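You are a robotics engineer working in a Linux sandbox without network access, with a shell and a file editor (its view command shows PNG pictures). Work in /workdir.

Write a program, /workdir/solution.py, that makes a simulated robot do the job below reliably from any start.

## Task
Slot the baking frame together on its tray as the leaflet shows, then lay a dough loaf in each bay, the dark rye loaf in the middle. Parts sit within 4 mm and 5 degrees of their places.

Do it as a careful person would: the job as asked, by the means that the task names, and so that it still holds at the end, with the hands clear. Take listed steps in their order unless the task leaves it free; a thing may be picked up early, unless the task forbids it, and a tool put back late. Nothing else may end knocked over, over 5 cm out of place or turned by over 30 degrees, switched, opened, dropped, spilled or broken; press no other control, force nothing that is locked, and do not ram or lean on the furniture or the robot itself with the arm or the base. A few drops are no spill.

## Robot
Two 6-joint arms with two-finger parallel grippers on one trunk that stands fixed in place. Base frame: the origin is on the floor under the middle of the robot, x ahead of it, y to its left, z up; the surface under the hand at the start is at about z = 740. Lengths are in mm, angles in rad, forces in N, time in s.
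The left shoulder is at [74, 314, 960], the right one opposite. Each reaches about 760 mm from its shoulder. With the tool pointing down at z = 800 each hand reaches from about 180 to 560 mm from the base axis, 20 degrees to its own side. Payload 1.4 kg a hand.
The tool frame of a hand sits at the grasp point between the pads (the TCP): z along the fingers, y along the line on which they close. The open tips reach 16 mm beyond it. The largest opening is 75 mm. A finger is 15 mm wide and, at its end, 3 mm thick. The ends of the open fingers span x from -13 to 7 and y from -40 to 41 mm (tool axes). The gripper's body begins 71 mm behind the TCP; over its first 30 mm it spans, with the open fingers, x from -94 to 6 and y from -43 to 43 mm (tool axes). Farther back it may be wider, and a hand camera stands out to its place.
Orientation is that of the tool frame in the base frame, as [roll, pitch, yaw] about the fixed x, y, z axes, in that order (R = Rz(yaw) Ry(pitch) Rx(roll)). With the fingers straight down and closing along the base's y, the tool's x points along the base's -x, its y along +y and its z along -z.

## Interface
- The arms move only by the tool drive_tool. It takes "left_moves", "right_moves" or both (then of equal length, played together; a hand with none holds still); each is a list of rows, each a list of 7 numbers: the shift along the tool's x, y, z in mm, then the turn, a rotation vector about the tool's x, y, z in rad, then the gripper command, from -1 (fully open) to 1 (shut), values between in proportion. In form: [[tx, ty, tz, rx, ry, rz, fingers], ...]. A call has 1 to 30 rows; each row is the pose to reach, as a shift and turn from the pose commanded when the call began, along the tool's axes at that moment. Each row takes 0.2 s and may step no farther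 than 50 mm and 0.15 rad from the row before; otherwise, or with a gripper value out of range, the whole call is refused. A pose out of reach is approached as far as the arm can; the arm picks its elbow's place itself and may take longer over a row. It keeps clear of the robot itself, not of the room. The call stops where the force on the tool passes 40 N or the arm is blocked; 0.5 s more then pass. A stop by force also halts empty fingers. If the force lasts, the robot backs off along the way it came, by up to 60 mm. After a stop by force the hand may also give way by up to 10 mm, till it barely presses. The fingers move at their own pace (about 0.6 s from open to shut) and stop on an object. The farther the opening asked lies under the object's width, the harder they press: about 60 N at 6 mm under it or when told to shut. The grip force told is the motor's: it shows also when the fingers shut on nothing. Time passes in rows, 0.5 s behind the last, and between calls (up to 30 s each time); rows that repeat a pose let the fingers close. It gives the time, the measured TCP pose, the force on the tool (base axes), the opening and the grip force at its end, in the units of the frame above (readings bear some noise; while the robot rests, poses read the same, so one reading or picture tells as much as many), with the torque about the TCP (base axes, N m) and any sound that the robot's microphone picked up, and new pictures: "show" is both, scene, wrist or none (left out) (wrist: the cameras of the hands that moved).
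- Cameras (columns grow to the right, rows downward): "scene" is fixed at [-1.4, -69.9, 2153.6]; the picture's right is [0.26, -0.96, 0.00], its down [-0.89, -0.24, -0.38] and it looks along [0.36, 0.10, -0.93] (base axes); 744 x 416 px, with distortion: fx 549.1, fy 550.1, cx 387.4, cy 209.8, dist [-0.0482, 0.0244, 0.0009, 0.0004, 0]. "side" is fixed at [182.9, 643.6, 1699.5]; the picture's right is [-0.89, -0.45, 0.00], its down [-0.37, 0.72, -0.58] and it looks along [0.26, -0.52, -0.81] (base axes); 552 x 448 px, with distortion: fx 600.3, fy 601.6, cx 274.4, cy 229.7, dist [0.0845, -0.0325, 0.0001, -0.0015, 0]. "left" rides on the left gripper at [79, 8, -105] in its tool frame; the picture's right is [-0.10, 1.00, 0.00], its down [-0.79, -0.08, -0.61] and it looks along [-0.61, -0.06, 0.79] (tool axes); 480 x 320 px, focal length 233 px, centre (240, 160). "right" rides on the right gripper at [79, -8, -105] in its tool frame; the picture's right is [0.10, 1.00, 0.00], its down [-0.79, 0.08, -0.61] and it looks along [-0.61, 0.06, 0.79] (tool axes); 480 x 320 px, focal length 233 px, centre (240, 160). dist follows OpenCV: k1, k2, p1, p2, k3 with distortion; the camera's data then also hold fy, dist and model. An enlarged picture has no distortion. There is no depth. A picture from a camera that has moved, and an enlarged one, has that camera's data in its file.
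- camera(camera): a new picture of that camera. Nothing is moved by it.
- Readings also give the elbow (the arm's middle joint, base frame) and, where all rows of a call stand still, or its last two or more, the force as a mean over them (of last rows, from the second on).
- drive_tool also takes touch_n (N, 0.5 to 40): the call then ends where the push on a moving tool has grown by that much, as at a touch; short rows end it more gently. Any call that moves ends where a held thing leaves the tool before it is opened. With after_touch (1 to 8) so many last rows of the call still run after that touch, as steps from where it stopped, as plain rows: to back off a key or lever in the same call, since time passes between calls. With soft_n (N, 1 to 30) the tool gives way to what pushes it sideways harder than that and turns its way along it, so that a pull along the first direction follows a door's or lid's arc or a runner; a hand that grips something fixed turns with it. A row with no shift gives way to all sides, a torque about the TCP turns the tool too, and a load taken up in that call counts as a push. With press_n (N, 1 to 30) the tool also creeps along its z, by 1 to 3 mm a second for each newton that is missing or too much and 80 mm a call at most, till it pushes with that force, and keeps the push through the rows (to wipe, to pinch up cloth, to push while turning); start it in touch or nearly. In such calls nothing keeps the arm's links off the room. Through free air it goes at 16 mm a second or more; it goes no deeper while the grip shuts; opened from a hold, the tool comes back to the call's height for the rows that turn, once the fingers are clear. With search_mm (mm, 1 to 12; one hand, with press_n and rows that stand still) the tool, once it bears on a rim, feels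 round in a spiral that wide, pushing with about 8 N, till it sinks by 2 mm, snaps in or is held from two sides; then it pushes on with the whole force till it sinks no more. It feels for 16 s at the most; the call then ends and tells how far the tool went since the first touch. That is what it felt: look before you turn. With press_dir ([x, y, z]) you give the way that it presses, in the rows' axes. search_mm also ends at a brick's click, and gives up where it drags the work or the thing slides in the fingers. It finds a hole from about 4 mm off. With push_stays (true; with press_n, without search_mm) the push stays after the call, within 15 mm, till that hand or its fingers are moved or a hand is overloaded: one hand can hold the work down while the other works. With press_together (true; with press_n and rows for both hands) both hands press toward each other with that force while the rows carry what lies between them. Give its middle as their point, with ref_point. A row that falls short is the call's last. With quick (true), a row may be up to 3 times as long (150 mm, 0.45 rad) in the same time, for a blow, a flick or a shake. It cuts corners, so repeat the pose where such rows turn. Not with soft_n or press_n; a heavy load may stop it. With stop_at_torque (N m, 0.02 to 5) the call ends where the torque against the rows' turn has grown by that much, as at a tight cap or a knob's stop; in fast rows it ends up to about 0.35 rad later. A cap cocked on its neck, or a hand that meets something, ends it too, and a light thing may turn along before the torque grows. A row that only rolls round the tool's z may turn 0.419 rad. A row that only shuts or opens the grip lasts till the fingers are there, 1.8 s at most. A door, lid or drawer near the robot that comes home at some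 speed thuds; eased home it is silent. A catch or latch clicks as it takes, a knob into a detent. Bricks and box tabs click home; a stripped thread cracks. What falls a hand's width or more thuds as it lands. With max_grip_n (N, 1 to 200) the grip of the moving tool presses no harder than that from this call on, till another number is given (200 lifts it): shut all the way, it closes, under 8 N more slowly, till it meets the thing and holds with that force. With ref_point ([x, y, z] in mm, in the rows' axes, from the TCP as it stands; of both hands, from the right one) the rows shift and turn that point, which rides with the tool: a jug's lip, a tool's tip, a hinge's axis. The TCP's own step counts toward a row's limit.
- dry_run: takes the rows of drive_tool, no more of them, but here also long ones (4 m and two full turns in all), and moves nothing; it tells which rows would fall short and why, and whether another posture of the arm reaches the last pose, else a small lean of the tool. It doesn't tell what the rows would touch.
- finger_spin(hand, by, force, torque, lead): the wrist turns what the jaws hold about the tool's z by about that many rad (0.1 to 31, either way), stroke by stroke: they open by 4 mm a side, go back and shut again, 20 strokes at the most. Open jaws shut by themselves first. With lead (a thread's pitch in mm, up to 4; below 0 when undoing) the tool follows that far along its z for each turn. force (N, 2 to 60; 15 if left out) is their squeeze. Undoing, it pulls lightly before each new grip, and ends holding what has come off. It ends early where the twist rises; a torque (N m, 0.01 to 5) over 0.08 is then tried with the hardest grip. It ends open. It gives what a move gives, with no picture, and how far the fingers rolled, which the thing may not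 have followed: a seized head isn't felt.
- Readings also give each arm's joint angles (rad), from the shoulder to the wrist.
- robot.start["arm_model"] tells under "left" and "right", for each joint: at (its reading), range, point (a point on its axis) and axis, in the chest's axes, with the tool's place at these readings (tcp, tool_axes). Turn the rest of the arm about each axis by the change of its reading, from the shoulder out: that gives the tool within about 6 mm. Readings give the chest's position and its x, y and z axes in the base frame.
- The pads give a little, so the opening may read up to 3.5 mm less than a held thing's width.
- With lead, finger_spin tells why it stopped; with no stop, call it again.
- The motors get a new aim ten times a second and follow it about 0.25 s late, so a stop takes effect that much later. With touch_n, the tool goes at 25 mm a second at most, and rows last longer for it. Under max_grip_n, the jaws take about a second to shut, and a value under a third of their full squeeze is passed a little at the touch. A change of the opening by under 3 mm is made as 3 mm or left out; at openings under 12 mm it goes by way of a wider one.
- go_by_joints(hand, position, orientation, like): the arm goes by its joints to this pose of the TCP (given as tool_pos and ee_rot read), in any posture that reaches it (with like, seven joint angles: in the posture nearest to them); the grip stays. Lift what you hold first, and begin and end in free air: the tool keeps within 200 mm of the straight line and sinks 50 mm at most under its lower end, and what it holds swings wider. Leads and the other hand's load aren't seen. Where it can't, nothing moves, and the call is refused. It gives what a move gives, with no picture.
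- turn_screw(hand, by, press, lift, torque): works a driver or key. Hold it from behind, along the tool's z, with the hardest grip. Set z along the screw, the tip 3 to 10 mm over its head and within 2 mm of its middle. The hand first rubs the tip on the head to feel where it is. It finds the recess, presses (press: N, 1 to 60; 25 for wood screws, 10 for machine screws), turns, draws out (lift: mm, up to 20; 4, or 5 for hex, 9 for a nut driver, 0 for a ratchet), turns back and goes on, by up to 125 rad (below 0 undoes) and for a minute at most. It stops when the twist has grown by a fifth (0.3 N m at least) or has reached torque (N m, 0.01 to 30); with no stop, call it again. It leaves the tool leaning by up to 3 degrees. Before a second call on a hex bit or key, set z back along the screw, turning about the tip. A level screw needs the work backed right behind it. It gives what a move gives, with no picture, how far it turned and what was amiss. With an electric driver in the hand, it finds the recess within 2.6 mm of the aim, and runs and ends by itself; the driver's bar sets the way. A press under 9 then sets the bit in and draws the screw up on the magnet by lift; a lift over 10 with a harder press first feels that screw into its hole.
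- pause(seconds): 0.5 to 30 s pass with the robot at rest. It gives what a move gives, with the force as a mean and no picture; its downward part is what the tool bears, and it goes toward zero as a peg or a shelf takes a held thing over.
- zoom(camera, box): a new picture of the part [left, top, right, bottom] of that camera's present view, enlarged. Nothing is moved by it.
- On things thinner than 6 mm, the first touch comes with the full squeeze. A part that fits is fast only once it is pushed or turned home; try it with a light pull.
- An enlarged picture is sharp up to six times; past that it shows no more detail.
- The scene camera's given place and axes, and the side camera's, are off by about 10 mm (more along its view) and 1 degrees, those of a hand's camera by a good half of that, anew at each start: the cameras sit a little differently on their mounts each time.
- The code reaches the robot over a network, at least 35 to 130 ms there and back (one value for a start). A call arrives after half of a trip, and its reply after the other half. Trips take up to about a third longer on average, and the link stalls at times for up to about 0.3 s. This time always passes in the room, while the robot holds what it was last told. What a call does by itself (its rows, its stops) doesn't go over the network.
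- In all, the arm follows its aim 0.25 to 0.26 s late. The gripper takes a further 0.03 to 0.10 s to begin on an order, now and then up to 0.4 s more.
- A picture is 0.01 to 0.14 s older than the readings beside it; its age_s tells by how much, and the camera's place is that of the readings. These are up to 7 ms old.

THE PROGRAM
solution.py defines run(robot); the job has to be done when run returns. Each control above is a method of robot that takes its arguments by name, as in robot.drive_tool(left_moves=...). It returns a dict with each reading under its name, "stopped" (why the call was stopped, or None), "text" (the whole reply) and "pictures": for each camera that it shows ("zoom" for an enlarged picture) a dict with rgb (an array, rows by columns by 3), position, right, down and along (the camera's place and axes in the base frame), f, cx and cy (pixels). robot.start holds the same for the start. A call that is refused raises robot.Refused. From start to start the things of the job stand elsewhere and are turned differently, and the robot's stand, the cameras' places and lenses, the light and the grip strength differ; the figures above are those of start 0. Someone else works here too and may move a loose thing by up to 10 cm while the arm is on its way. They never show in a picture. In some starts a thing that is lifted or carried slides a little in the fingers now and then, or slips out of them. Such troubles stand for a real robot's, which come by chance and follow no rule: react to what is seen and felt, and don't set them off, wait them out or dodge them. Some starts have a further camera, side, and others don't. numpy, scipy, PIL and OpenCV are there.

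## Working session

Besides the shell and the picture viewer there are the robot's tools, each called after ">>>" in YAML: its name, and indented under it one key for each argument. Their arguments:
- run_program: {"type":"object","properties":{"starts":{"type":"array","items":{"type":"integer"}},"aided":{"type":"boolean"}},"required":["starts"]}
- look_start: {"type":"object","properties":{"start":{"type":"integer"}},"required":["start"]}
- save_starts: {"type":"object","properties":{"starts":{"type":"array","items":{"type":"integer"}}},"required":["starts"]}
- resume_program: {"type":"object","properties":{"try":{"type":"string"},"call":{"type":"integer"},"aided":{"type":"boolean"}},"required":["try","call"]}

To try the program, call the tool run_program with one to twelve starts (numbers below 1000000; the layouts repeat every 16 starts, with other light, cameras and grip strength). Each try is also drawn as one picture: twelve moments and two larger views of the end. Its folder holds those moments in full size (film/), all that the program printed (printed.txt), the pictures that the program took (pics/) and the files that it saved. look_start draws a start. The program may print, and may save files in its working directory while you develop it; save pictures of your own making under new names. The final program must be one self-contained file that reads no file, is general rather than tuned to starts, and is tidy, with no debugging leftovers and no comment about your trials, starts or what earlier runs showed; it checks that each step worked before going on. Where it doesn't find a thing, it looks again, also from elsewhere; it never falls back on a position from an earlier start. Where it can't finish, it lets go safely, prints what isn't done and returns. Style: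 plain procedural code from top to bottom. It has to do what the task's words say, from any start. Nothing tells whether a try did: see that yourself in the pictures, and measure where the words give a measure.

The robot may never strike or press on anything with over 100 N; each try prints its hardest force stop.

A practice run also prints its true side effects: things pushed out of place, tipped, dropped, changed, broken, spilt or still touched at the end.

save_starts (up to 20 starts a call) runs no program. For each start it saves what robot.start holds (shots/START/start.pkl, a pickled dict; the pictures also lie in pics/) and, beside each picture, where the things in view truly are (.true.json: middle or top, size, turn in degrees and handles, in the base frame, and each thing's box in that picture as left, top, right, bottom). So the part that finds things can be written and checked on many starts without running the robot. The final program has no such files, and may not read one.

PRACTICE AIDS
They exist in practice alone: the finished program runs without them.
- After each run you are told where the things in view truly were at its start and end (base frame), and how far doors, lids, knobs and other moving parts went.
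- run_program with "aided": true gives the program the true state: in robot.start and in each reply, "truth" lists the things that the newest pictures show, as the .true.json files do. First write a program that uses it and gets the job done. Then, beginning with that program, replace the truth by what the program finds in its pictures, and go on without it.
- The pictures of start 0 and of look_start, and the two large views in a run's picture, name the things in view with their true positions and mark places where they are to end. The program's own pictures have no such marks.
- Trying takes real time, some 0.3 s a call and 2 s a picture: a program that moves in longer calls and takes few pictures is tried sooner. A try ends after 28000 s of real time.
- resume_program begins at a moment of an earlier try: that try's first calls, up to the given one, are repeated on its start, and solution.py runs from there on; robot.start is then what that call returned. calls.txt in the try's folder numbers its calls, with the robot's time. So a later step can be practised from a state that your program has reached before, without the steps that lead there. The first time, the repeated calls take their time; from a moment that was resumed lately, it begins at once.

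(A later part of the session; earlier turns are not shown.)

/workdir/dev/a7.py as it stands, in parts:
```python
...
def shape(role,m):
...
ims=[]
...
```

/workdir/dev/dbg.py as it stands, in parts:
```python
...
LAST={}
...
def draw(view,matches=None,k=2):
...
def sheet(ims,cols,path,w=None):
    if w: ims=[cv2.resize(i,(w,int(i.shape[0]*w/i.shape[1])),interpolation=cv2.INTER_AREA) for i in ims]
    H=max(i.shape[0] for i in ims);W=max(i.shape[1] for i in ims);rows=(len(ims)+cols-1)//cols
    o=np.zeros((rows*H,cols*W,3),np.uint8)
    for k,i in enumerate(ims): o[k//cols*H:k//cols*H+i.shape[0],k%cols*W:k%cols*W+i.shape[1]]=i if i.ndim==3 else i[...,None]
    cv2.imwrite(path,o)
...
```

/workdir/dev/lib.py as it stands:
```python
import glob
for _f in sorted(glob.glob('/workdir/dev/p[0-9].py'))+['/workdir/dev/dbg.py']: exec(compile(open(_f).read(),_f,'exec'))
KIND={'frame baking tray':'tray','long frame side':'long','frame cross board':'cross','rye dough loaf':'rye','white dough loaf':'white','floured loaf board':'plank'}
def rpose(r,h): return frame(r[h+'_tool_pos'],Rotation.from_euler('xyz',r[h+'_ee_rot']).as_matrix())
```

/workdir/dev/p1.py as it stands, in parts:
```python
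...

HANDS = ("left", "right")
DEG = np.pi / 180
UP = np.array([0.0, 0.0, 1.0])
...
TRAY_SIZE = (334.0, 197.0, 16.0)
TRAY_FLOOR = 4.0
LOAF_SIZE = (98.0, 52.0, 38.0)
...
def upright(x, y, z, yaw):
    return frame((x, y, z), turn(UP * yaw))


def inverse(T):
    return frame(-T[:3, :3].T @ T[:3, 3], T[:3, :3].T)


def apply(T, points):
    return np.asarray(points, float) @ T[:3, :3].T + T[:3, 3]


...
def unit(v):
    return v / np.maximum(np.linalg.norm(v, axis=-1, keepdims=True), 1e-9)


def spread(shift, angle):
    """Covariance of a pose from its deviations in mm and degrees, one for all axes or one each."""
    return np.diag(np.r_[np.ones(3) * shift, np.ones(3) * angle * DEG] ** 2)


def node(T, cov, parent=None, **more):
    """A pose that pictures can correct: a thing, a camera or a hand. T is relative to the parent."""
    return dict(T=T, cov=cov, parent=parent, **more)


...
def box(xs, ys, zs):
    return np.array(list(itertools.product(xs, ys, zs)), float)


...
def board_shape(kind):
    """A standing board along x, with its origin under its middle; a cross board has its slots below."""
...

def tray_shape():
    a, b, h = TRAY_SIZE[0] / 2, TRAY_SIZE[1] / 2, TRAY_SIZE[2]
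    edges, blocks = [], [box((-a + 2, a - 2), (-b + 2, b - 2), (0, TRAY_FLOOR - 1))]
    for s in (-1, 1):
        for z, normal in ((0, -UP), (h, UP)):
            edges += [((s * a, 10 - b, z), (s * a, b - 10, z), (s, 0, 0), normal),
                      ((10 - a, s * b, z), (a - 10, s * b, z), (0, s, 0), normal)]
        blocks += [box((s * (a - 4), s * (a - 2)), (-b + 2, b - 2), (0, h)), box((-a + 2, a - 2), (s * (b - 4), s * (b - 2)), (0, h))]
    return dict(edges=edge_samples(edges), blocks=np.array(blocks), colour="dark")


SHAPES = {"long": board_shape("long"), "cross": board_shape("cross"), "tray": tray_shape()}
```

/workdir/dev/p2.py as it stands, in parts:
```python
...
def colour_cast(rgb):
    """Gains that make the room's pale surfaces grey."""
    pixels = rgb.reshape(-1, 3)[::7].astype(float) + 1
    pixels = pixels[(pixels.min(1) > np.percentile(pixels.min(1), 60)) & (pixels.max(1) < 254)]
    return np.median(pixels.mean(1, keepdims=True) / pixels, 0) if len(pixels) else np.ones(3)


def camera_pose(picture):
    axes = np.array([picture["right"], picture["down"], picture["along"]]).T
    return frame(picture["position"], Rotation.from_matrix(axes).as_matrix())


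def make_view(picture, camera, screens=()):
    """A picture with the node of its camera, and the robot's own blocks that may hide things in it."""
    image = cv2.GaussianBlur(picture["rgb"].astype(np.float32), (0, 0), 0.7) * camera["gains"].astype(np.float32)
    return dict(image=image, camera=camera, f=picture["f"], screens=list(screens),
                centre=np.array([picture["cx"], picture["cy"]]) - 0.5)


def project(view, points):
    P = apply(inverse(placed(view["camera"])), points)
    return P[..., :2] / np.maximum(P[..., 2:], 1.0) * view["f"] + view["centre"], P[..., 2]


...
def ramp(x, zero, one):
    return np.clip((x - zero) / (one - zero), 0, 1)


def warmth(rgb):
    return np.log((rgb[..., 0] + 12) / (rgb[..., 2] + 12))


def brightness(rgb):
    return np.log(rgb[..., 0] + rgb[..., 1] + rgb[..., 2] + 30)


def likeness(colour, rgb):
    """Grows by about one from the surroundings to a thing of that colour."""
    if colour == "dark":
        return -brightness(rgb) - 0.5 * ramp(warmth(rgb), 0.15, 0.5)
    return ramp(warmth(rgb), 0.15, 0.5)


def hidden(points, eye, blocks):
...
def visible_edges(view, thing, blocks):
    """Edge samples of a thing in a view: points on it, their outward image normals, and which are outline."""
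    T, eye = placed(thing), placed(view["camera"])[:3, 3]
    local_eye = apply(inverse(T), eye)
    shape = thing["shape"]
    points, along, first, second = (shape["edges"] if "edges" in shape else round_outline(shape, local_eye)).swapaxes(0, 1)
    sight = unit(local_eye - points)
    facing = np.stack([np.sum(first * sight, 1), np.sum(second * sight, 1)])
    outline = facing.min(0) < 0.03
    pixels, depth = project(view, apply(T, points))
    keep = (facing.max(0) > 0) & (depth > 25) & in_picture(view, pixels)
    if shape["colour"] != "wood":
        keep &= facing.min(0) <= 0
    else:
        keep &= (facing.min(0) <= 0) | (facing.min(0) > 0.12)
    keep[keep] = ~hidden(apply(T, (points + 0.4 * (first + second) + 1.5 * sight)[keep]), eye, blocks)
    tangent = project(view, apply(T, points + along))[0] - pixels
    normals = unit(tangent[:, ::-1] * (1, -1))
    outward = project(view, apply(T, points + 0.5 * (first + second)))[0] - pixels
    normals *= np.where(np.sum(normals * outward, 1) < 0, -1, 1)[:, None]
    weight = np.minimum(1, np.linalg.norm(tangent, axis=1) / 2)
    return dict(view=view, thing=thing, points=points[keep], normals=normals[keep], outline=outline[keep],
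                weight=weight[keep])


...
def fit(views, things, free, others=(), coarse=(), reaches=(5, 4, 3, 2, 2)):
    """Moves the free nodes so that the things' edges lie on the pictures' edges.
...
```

View /workdir/v/a.png

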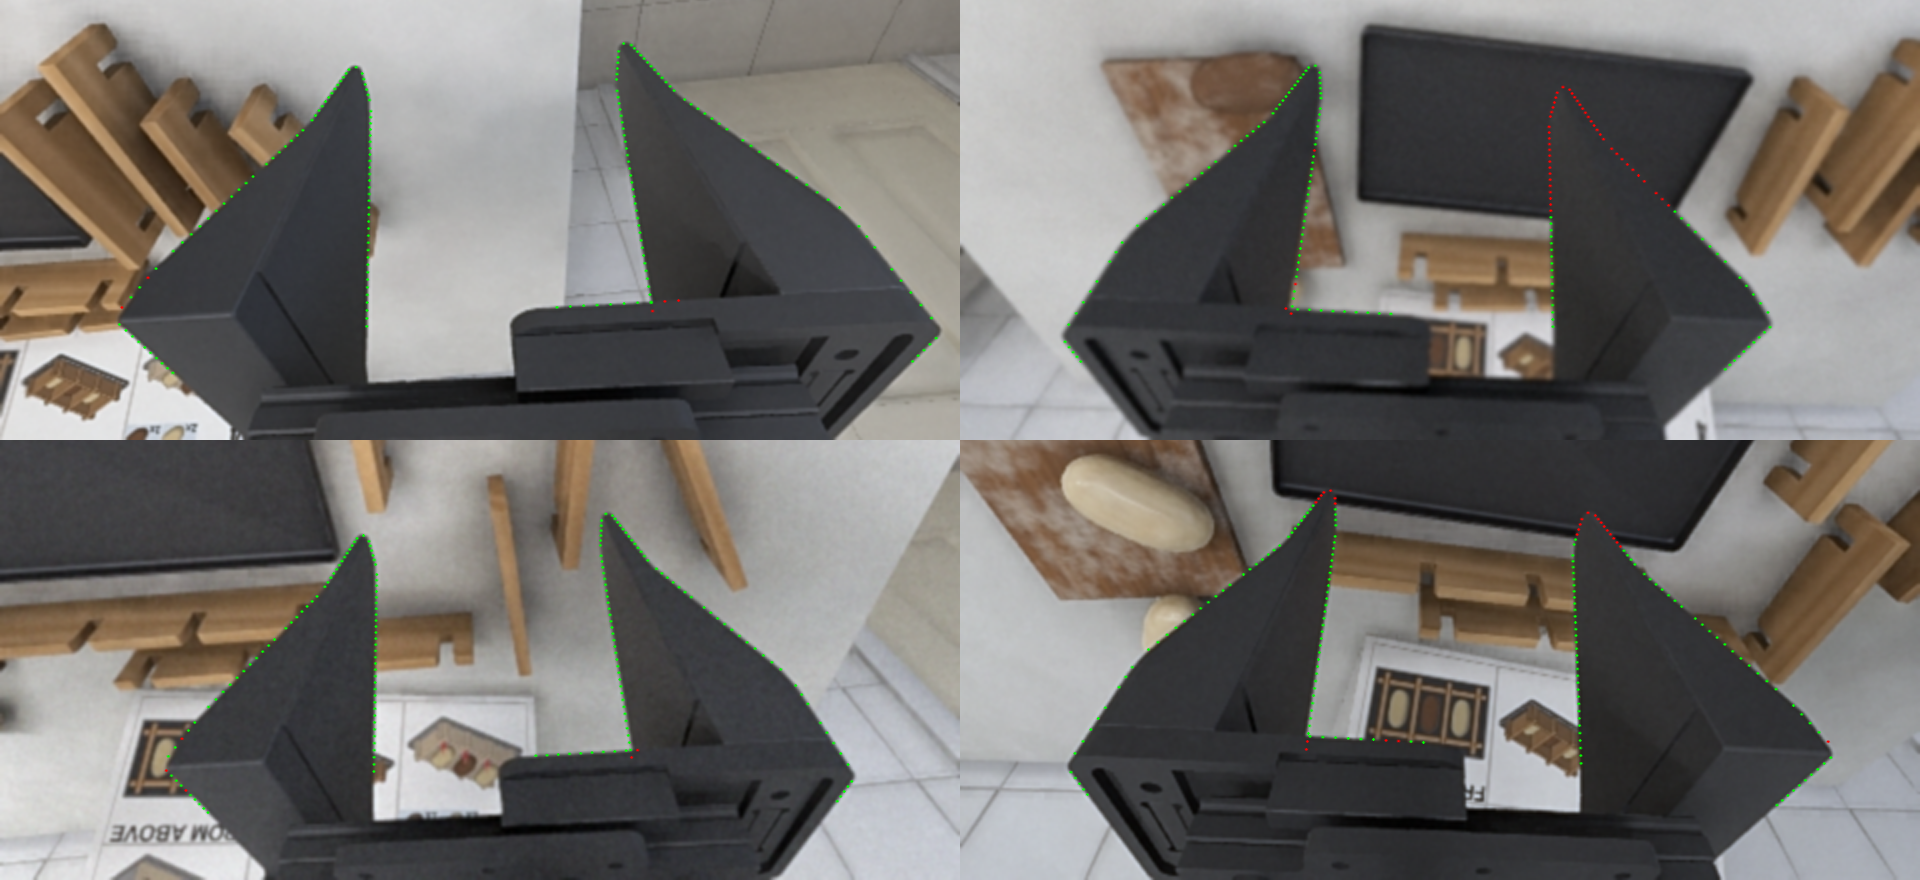

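```bash
cd /workdir
cat > dev/a6.py <<'E'
exec(open('dev/lib.py').read())
import os,json
S=sorted(int(x) for x in os.listdir('shots'));c=[]
for s in S:
    st=pickle.load(open(f'shots/{s}/start.pkl','rb'));tr=json.load(open(glob.glob(f'shots/{s}/pics/*scene.true.json')[0]))['things']
    p=st['pictures']['right']
    for t in tr:
        if 'dough' in t['name']:
            Q=apply(inverse(camera_pose(p)),t['centre']);u=Q[:2]/Q[2]*p['f']+(240,160)
            r=int(85*233/Q[2])
            if Q[2]>50 and r*.7<u[0]<480-r*.7 and r*.5<u[1]<190:
                im=cv2.getRectSubPix(p['rgb'],(2*r,2*r),tuple(u));c.append((Q[2],cv2.resize(im[:,:,::-1],(300,300),interpolation=cv2.INTER_CUBIC)))
c.sort(key=lambda x:x[0]);ims=[x[1] for x in c[:6]]
for s in (4,25,5003):
    L=pickle.load(open(f'runs/008_start{s}/log.pkl','rb'))
    for e in L:
        if e['tag']=='loaves':
            p=e['r']['pictures']['zoom']
            for t in [t for t in e['r']['truth'] if 'dough' in t['name']][:2]:
                Q=apply(inverse(camera_pose(p)),t['centre']);u=Q[:2]/Q[2]*p['f']+(p['cx'],p['cy']);r=int(85*p['f']/Q[2])
                im=cv2.getRectSubPix(p['rgb'],(2*r,2*r),tuple(u));ims.append(cv2.resize(im[:,:,::-1],(300,300),interpolation=cv2.INTER_CUBIC))
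sheet(ims,6,'v/a.png')
E
python dev/a6.py
```

```text
(no output)
```

View /workdir/v/a.png

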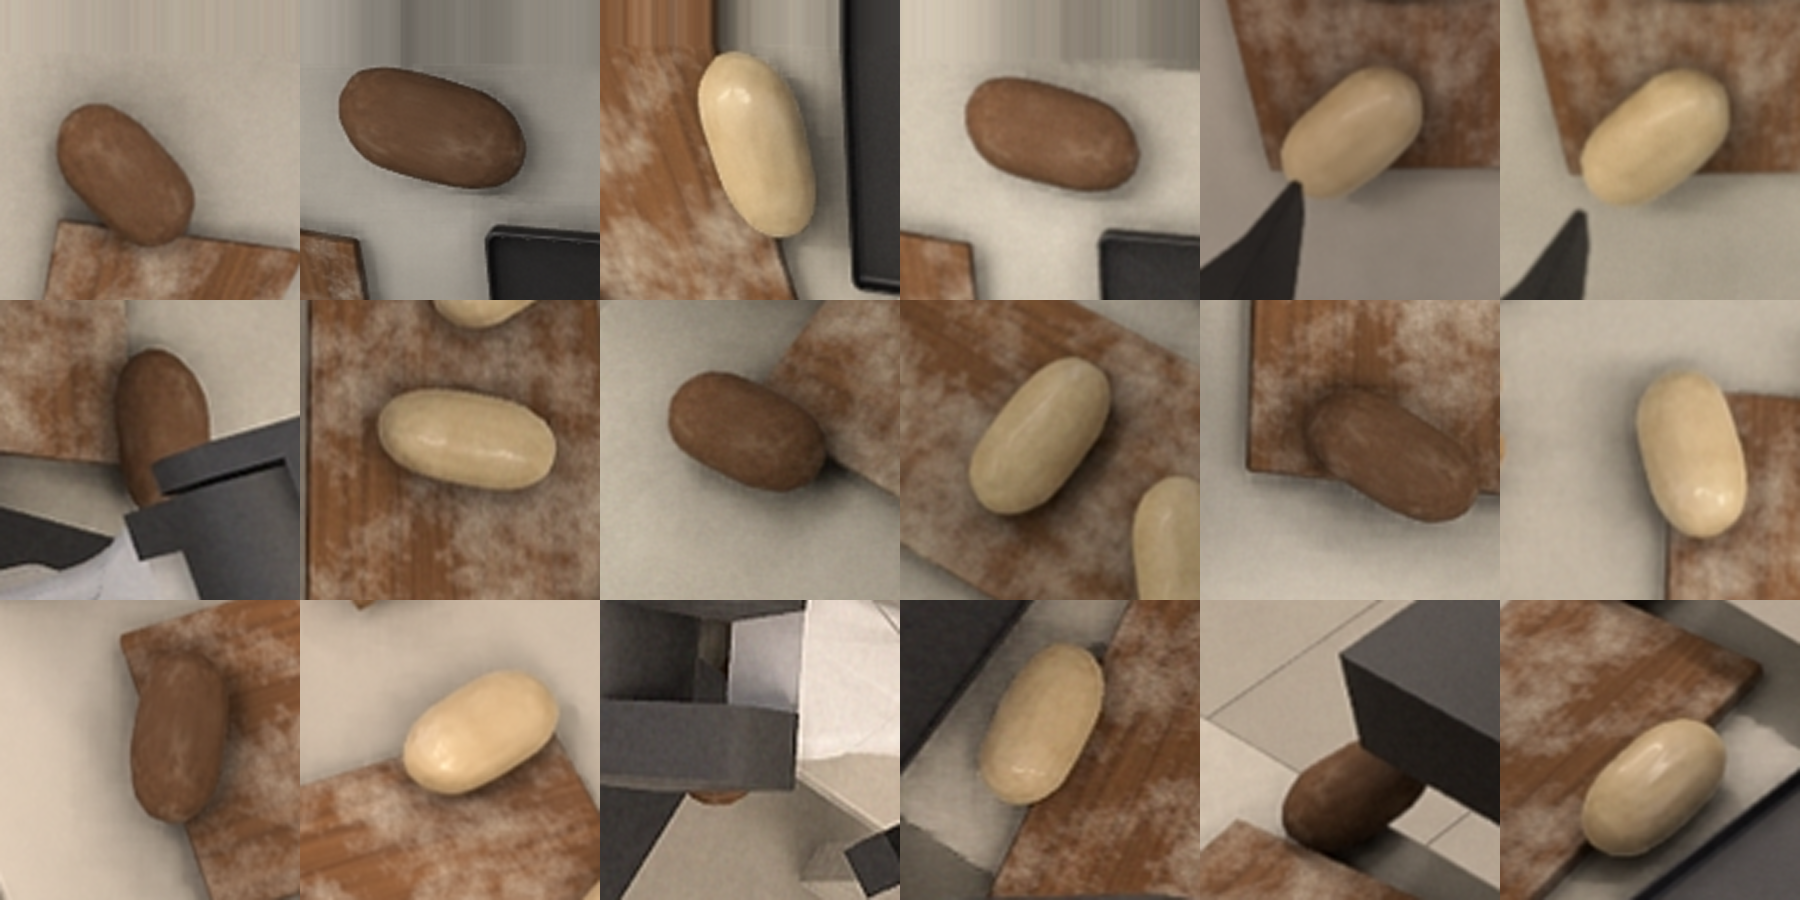

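```bash
cd /workdir && cat > dev/a6.py <<'E'
exec(open('dev/lib.py').read())
import os,json
S=sorted(int(x) for x in os.listdir('shots'));D={k:[] for k in('long','cross','white','rye','plank','tray','table')}
for s in S:
    st=pickle.load(open(f'shots/{s}/start.pkl','rb'))
    for c in('scene','side'):
        tr=json.load(open(glob.glob(f'shots/{s}/pics/*{c}.true.json')[0]))['things'];p=st['pictures'][c]
        im=cv2.GaussianBlur(p['rgb'].astype(np.float32),(0,0),.7)*colour_cast(p['rgb'])
        B=np.array([t['box'] for t in tr]);reg=im[B[:,1].min():B[:,3].max(),B[:,0].min():B[:,2].max()].reshape(-1,3)
        ref=np.percentile(reg.mean(1),70);im=im*170/ref;reg=reg*170/ref
        D['table']+=list(reg[(abs(reg.mean(1)-170)<25)&(warmth(reg)<.25)][::500])
        for t in tr:
            k=KIND[t['name']];l,tp,r,b=t['box'];x,y=(l+r)//2,(tp+b)//2;w={'plank':9,'long':0,'cross':0}.get(k,2)
            D[k]+=list(im[y-w:y+w+1:max(1,w//3),x-w:x+w+1:max(1,w//3)].reshape(-1,3))
col=dict(long=(0,140,255),cross=(0,140,255),white=(0,200,0),rye=(0,0,255),plank=(255,100,0),tray=(0,0,0),table=(160,160,160))
o=np.full((600,1500,3),255,np.uint8)
for k in('table','plank','tray','long','cross','white','rye'):
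    a=np.array(D[k])+12;u=np.log(a[:,0]/a[:,1]);v=np.log(a[:,1]/a[:,2]);L=np.log(a.mean(1)/182)
    ok=(u+v>.15) if k not in('tray','table') else u<9
    print(k,np.percentile(u[ok],(5,50,95)),np.percentile(v[ok],(5,50,95)),np.percentile(L[ok],(5,50,95)),np.percentile((v-u)[ok],(5,50,95)))
    for x,y,l in zip(u,v,L):
        cv2.circle(o,(int(80+x*900),int(520-y*900)),1,col[k],-1);cv2.circle(o,(int(850+(x+y)*600),int(130-l*300)),1,col[k],-1)
cv2.imwrite('v/a.png',o)
E
python dev/a6.py
```

```text
Traceback (most recent call last):
  File "/workdir/dev/a6.py", line 10, in <module>
    ref=np.percentile(reg.mean(1),70);im=im*170/ref;reg=reg*170/ref
IndexError: index -1 is out of bounds for axis 0 with size 0
```

View /workdir/v/a.png

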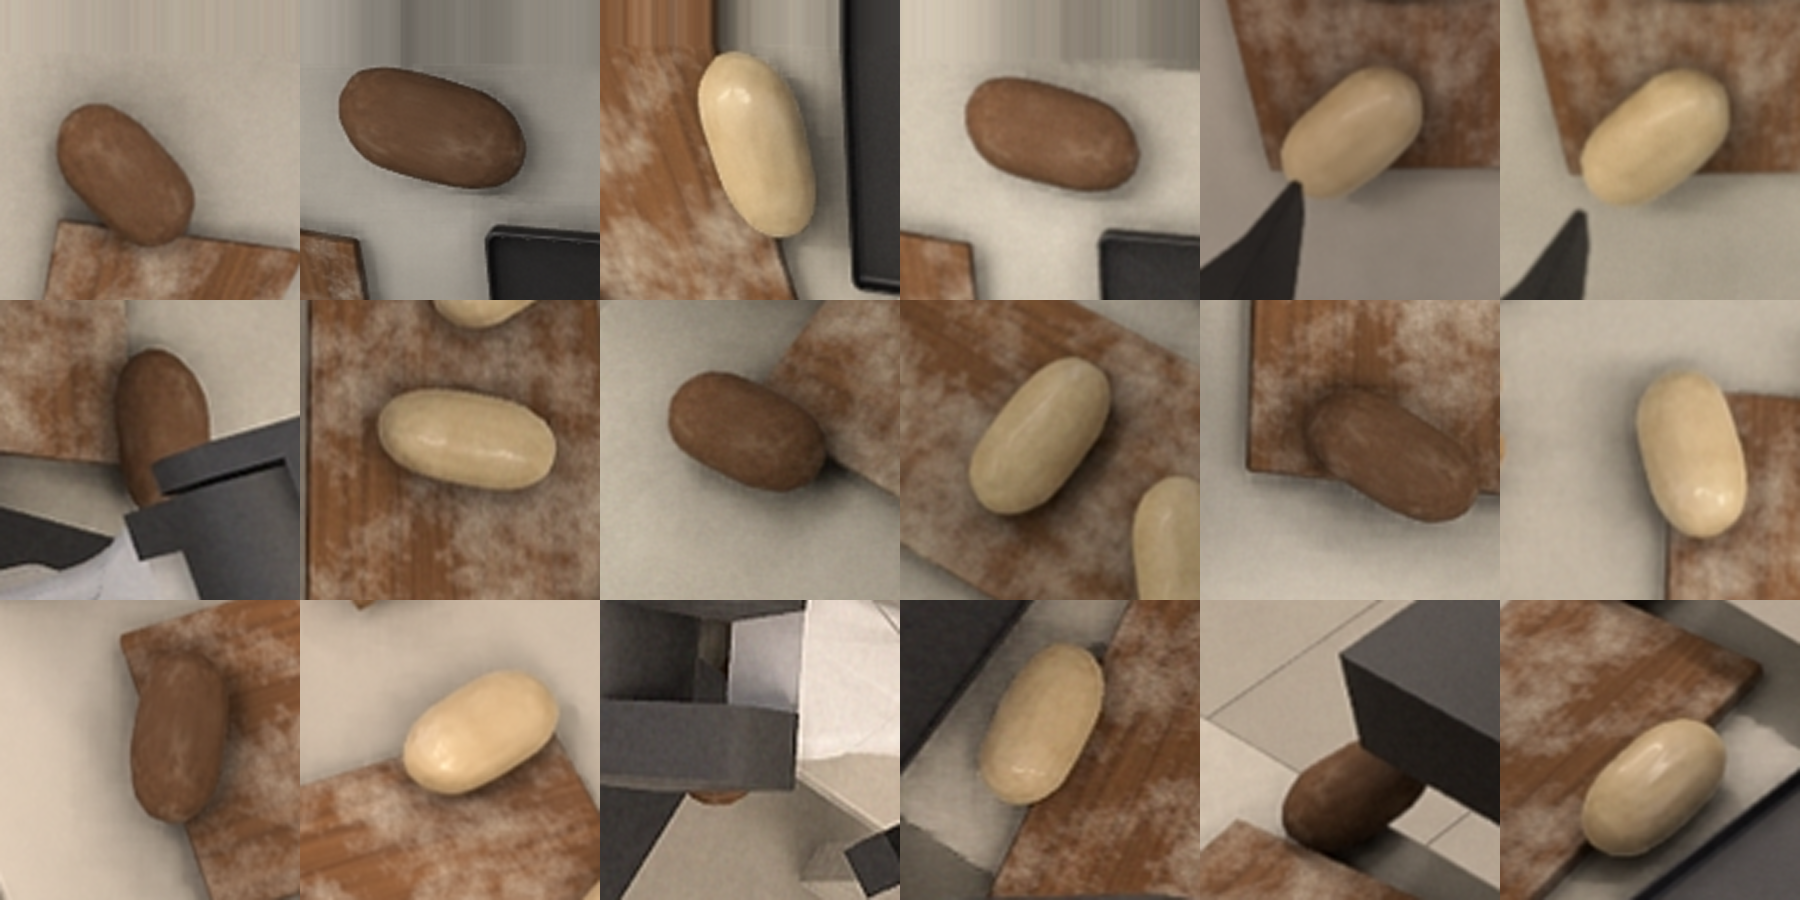

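```bash
cd /workdir && sed -i "s/B=np.array(\[t\['box'\] for t in tr\])/B=np.array([t['box'] for t in tr]).clip(0)/" dev/a6.py && python dev/a6.py
```

```text
Traceback (most recent call last):
  File "/workdir/dev/a6.py", line 13, in <module>
    k=KIND[t['name']];l,tp,r,b=t['box'];x,y=(l+r)//2,(tp+b)//2;w={'plank':9,'long':0,'cross':0}.get(k,2)
      ~~~~^^^^^^^^^^^
KeyError: 'baking frame leaflet'
```

```bash
cd /workdir && sed -i "s/'floured loaf board':'plank'/'floured loaf board':'plank','baking frame leaflet':'leaflet'/" dev/lib.py && sed -i "s/'tray','table')}/'tray','table','leaflet')}/" dev/a6.py && python dev/a6.py
```

```text
Traceback (most recent call last):
  File "/workdir/dev/a6.py", line 9, in <module>
    B=np.array([t['box'] for t in tr]).clip(0);reg=im[B[:,1].min():B[:,3].max(),B[:,0].min():B[:,2].max()].reshape(-1,3)
                ~^^^^^^^
KeyError: 'box'
```

```bash
cd /workdir && sed -i "s/;p=st\['pictures'\]\[c\]$/;p=st['pictures'][c];tr=[t for t in tr if 'box' in t]/" dev/a6.py && python dev/a6.py
```

```text
table [-0.01  0.01  0.04] [-0.01  0.02  0.06] [-0.13  0.01  0.12] [-0.01  0.01  0.03]
plank [0.08 0.15 0.3 ] [0.1  0.18 0.31] [-0.68 -0.31  0.12] [-0.03  0.    0.1 ]
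tray [-0.04 -0.    0.02] [-0.13 -0.04 -0.01] [-1.12 -0.94 -0.48] [-0.09 -0.04 -0.  ]
long [0.18 0.24 0.27] [0.26 0.33 0.38] [-0.89 -0.45 -0.16] [0.06 0.09 0.11]
cross [0.19 0.23 0.27] [0.25 0.31 0.38] [-0.94 -0.5  -0.21] [0.04 0.08 0.12]
white [0.07 0.09 0.1 ] [0.13 0.18 0.21] [-0.12  0.06  0.22] [0.06 0.09 0.11]
rye [0.2  0.25 0.28] [0.18 0.22 0.27] [-0.85 -0.57 -0.38] [-0.05 -0.03 -0.  ]
```

```bash
cd /workdir
cat > dev/a6.py <<'E'
exec(open('dev/lib.py').read())
ims=[]
for d in sorted(glob.glob('runs/008_*')):
    z=sorted(glob.glob(d+'/pics/*zoom.png'))
    if z:
        im=cv2.imread(z[0]);cv2.putText(im,d[14:],(5,25),0,.8,(0,255,0),2);ims.append(im)
sheet(ims,4,'v/a.png',480)
E
python dev/a6.py
```

```text
(no output)
```

View /workdir/v/a.png

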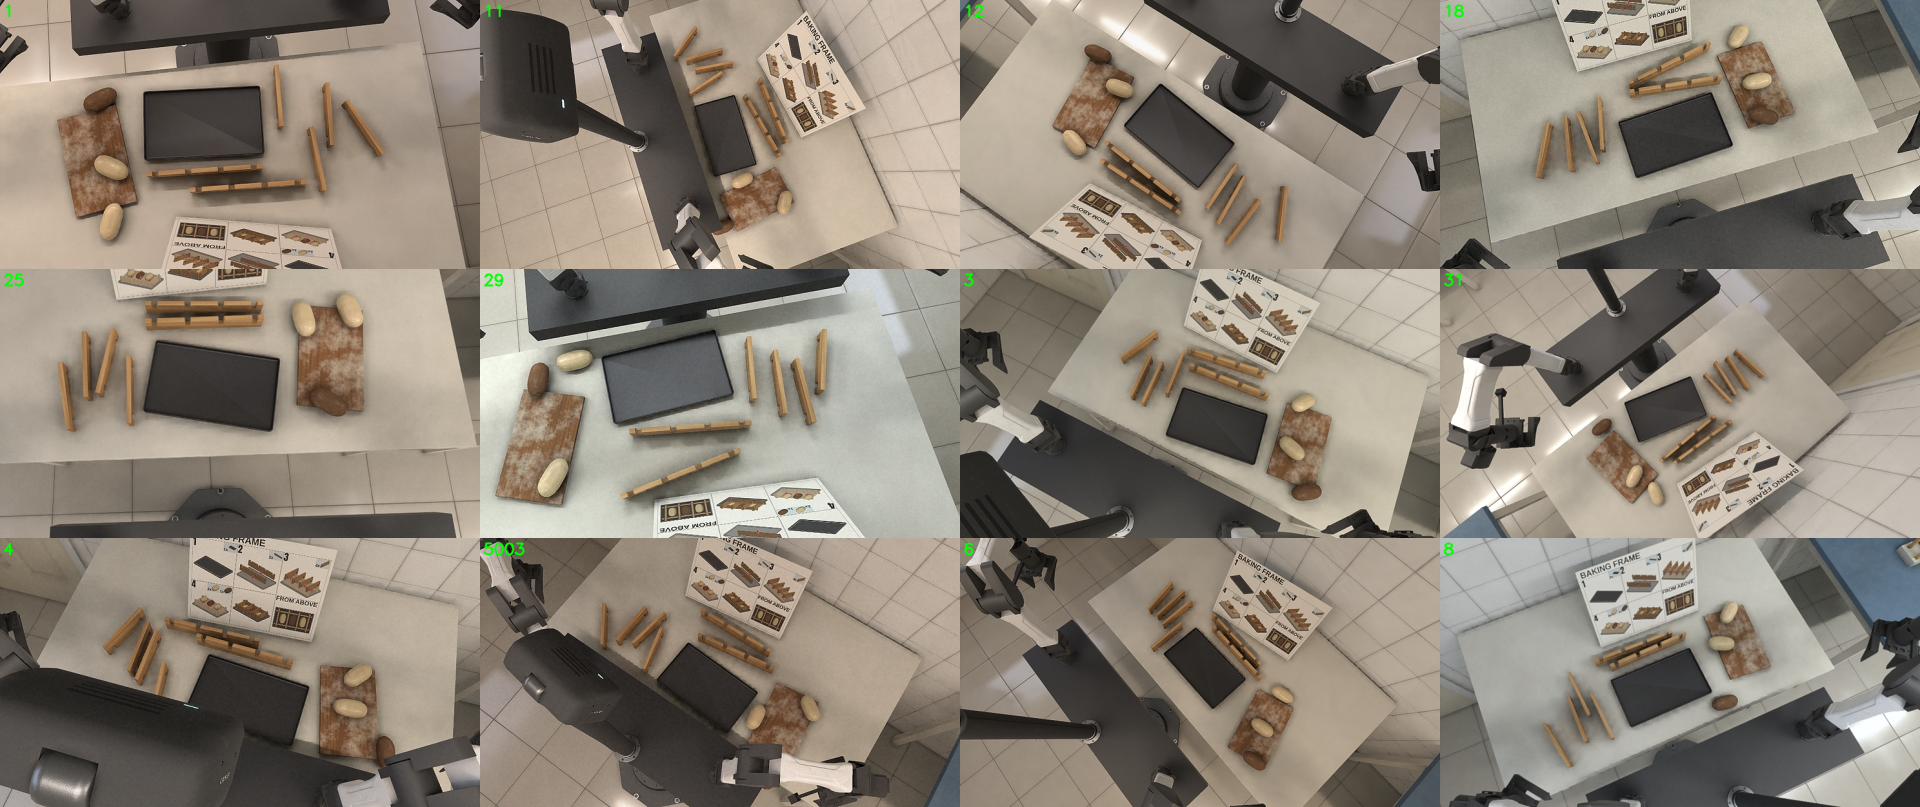

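```bash
cd /workdir && python - <<'E'
s=open('dev/p1.py').read()
s=s[:s.index('def tray_shape')]
s+='''def tray_shape():
    a, b, h = TRAY_SIZE[0] / 2, TRAY_SIZE[1] / 2, TRAY_SIZE[2]
    arc = np.linspace(0, np.pi / 2, 4)
    hull = [(sx * (a - 8 + r * np.cos(t)), sy * (b - 8 + r * np.sin(t)), z) for sx in (-1, 1) for sy in (-1, 1)
            for t in arc for r, z in ((0.5, 0), (4.2, 1), (7, 3.8), (8, 7.5), (8, h - 1.5), (7, h))]
    blocks = [box((3 - a, a - 3), (3 - b, b - 3), (2, TRAY_FLOOR - 1))]
    for s in (-1, 1):
        blocks += [box((s * (a - 4), s * (a - 2)), (4 - b, b - 4), (3, h)),
                   box((4 - a, a - 4), (s * (b - 4), s * (b - 2)), (3, h))]
    return dict(hull=np.array(hull), blocks=np.array(blocks), colour="dark")


def loaf_shape(colour, p=2.6, q=2.4):
    """A rounded loaf along x, with its origin under its middle."""
    around, up = np.meshgrid(np.arange(48) * np.pi / 24, np.linspace(-1.4, 1.4, 21))
    rays = np.stack([np.cos(around) * np.cos(up), np.sin(around) * np.cos(up), np.sin(up)], -1).reshape(-1, 3)
    x, y, z = abs(rays.T)
    half = np.array(LOAF_SIZE) / 2
    hull = rays / (((x ** p + y ** p) ** (q / p) + z ** q) ** (1 / q))[:, None] * half + UP * half[2]
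    return dict(hull=hull, blocks=np.array([box((-34, 34), (-17, 17), (7, 31))]), colour=colour)


def outline_samples(line, eye, spacing=3.0):
    """Edge samples along a line that shows as an outline from the eye, with the thing on its left."""
    travel = np.r_[0, np.cumsum(np.linalg.norm(np.cross(np.diff(line, axis=0), unit(eye - line[1:])), axis=1))]
    stops = np.arange(spacing / 2, travel[-1] - 1, spacing)
    points, before, after = (np.stack([np.interp(stops + d, travel, c) for c in line.T], 1) for d in (0, -1, 1))
    sight = unit(eye - points)
    outward = unit(np.cross(after - before, sight))
    return np.stack([points, np.cross(sight, outward), unit(outward + sight), unit(outward - sight)], 1)


def hull_outline(hull, eye):
    back = unit(eye - np.clip(eye, hull.min(0), hull.max(0)) + 1e-6)
    right = np.linalg.svd(back[None])[2][1]
    flat = (hull - eye) @ np.array([right, np.cross(back, right)]).T / np.maximum((eye - hull) @ back, 1)[:, None]
    rim = cv2.convexHull((1000 * flat).astype(np.float32), returnPoints=False)[:, 0]
    return outline_samples(hull[np.r_[rim, rim[0]]], eye)


def finger_shape(side, camera_side):
    """The finger on one side of the tool's y, in the tool's axes from its pad. The camera's side carries a rack."""
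    line = [(-43, 0.2, -36.1), (-8.3, 0.1, 15), (4.6, 0, 15.7), (5.7, 2.5, 15.4), (5.7, 7.4, -11.7), (6, 13.7, -27.3),
            (6.2, 23, -50)]
    if side == camera_side:
        line += [(3.8, 24.6, -57.3), (3.6, 24.9, -68.8), (-7.8, 25.4, -68.5)]
    else:
        line += [(7.1, 24.7, -61.8), (-13.9, 24.3, -62.1)]
    sections = [(16, -8, 2.5), (-12, -27, 7.5), (-27, -37, 14), (-50, -55, 23), (-71, -92, 26)]
    blocks = [[(6 if front else back, side * thick * outer, z) for front in (0, 1) for outer in (0, 1) for z, back, thick in pair]
              for pair in zip(sections, sections[1:])]
    edges = outline_samples((np.array(line) * (1, side, 1))[::-side], np.array([79.0, -30.0 * side, -105.0]), 2.0)
    return dict(edges=edges, blocks=np.array(blocks), colour="dark")


SHAPES = {"long": board_shape("long"), "cross": board_shape("cross"), "tray": tray_shape(),
          "white": loaf_shape("white"), "rye": loaf_shape("rye")}
FINGERS = {hand: {side: finger_shape(side, SIDE[hand]) for side in (-1, 1)} for hand in SIDE}
PALM = np.array([box((-94, 7), (-48, 48), (-101, -63)), box((-80, -8), (-36, 36), (-200, -101))])
'''
s=s.replace('HANDS = ("left", "right")','SIDE = {"left": 1, "right": -1}')
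open('dev/p1.py','w').write(s)
s=open('dev/p2.py').read()
s=s.replace('round_outline(shape, local_eye)','hull_outline(shape["hull"], local_eye)')
s=s.replace('''def brightness(rgb):''','''def yellowness(rgb):
    return np.log((rgb[..., 1] + 12) ** 2 / ((rgb[..., 0] + 12) * (rgb[..., 2] + 12)))


def brightness(rgb):''')
s=s.replace('''    return ramp(warmth(rgb), 0.15, 0.5)

''','''    if colour == "white":
        return ramp(yellowness(rgb), 0.02, 0.08) * ramp(warmth(rgb), 0.52, 0.36)
    if colour == "rye":
        return ramp(warmth(rgb), 0.15, 0.42) * ramp(yellowness(rgb), 0.07, -0.02) - 0.3 * brightness(rgb)
    return ramp(warmth(rgb), 0.15, 0.5)

''')
open('dev/p2.py','w').write(s)
E
cat >> dev/lib.py <<'E'
HANDS=tuple(SIDE)
import json,os
def loadpic(f):
    j=json.load(open(f[:-4]+'.json'));j['rgb']=cv2.imread(f)[:,:,::-1].copy();return j
def truth_of(s):
    d={}
    for f in glob.glob(f'/workdir/shots/{s%16}/pics/*.true.json'):
        for t in json.load(open(f))['things']: d[t['name'],tuple(t['centre'])]=t
    return list(d.values())
def tnode(t,cov=None):
    k=KIND[t['name']];c=t['centre']
    return node(upright(c[0],c[1],740 if k in('long','cross','tray') and c[2]<769 else c[2]-t['size'][2]/2,t['yaw']*DEG),spread((1,1,.05),(.05,.05,1)) if cov is None else cov,shape=SHAPES[k],kind=k)
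E
cat runs/008_start1/pics/006_zoom.json; echo; cat > dev/a8.py <<'E'
exec(open('dev/lib.py').read())
R=[];ims=[];LV=[]
for d in sorted(glob.glob('runs/008_*')):
    z=sorted(glob.glob(d+'/pics/*zoom.png'));s=int(d[14:]);P=[loadpic(f) for f in z];tr=truth_of(s)
    cams=[node(camera_pose(P[i]),spread((8,8,15),.7),gains=colour_cast(P[i]['rgb'])) for i in(0,3)]
    V=[make_view(p,cams[i//3]) for i,p in enumerate(P)]
    B=[tnode(t) for t in tr if KIND[t['name']] in('long','cross')];T=[tnode(t) for t in tr if KIND[t['name']]=='tray']
    for i in(0,1): fit(V[3*i:3*i+2],B+T,[cams[i]],coarse=[cams[i]])
    fit([V[1],V[4]],B,cams+B,others=T)
    fit([V[1],V[4]],T,T,others=B,reaches=(4,3,3,3))
    for seen,_,cl in LAST['m']:
        v=seen['view'];dep=project(v,apply(T[0]['T'],seen['points']))[1];R+=[(p[2],m*dd/v['f']) for p,m,dd,c in zip(seen['points'],seen['miss'],dep,cl) if c>.3]
    if s in(1,5003): ims+=[draw(V[1]),draw(V[4])]
    for t in tr:
        if 'dough' in t['name'] and t['tilt']<2: LV.append((t,[V[2],V[5]]))
R=np.array(R)
for lo,hi in((0,2),(2,6),(6,10),(10,15),(15,17)):
    r=R[(R[:,0]>=lo)&(R[:,0]<hi),1];print(lo,len(r),np.percentile(r,(10,25,50,75,90)) if len(r) else '')
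for p,q in((2.2,2.2),(2.4,2.4),(2.6,2.4),(2.8,2.4),(2.6,2.1),(2.6,2.8),(2.4,2.8)):
    r=[]
    for t,V in LV:
        n=tnode(t,spread((3,3,3),(.1,.1,2)));n['shape']=loaf_shape(n['kind'],p,q);fit(V,[n],[n])
        for seen,_,cl in LAST['m']: r+=list((seen['miss']*project(seen['view'],n['T'][:3,3])[1]/seen['view']['f'])[cl>.3])
    print(p,q,len(r),np.median(r),np.median(np.abs(r)))
sheet(ims,2,'v/a.png',960)
E
python dev/a8.py
```

```text
{"position": [660.8, -48.6, 2169.2], "right": [0.114, 0.9935, 0.0], "down": [0.9751, -0.1119, -0.1915], "along": [-0.1903, 0.0218, -0.9815], "f": 787.6, "cx": 358.0, "cy": 164.7, "age_s": 0.103}
0 12 [0.09 1.03 1.15 2.15 2.74]
2 760 [0.24 0.4  0.64 0.97 1.39]
6 1831 [-0.74 -0.33 -0.01  0.29  1.47]
10 3722 [-1.35 -0.53 -0.06  0.31  0.84]
15 711 [-0.61 -0.18  0.14  0.36  0.49]
2.2 2.2 3332 0.7051519877251604 0.8353664301909443
2.4 2.4 3489 0.3453848519127049 0.5091369671846658
2.6 2.4 3520 0.09101918804344675 0.39628202255651884
2.8 2.4 3554 -0.09195247558865524 0.43899384681367415
2.6 2.1 3481 0.2987821848218932 0.5061167573165225
2.6 2.8 3556 -0.19914649708549625 0.43417217614064463
2.4 2.8 3527 0.04481731833938575 0.40934998168441966
```

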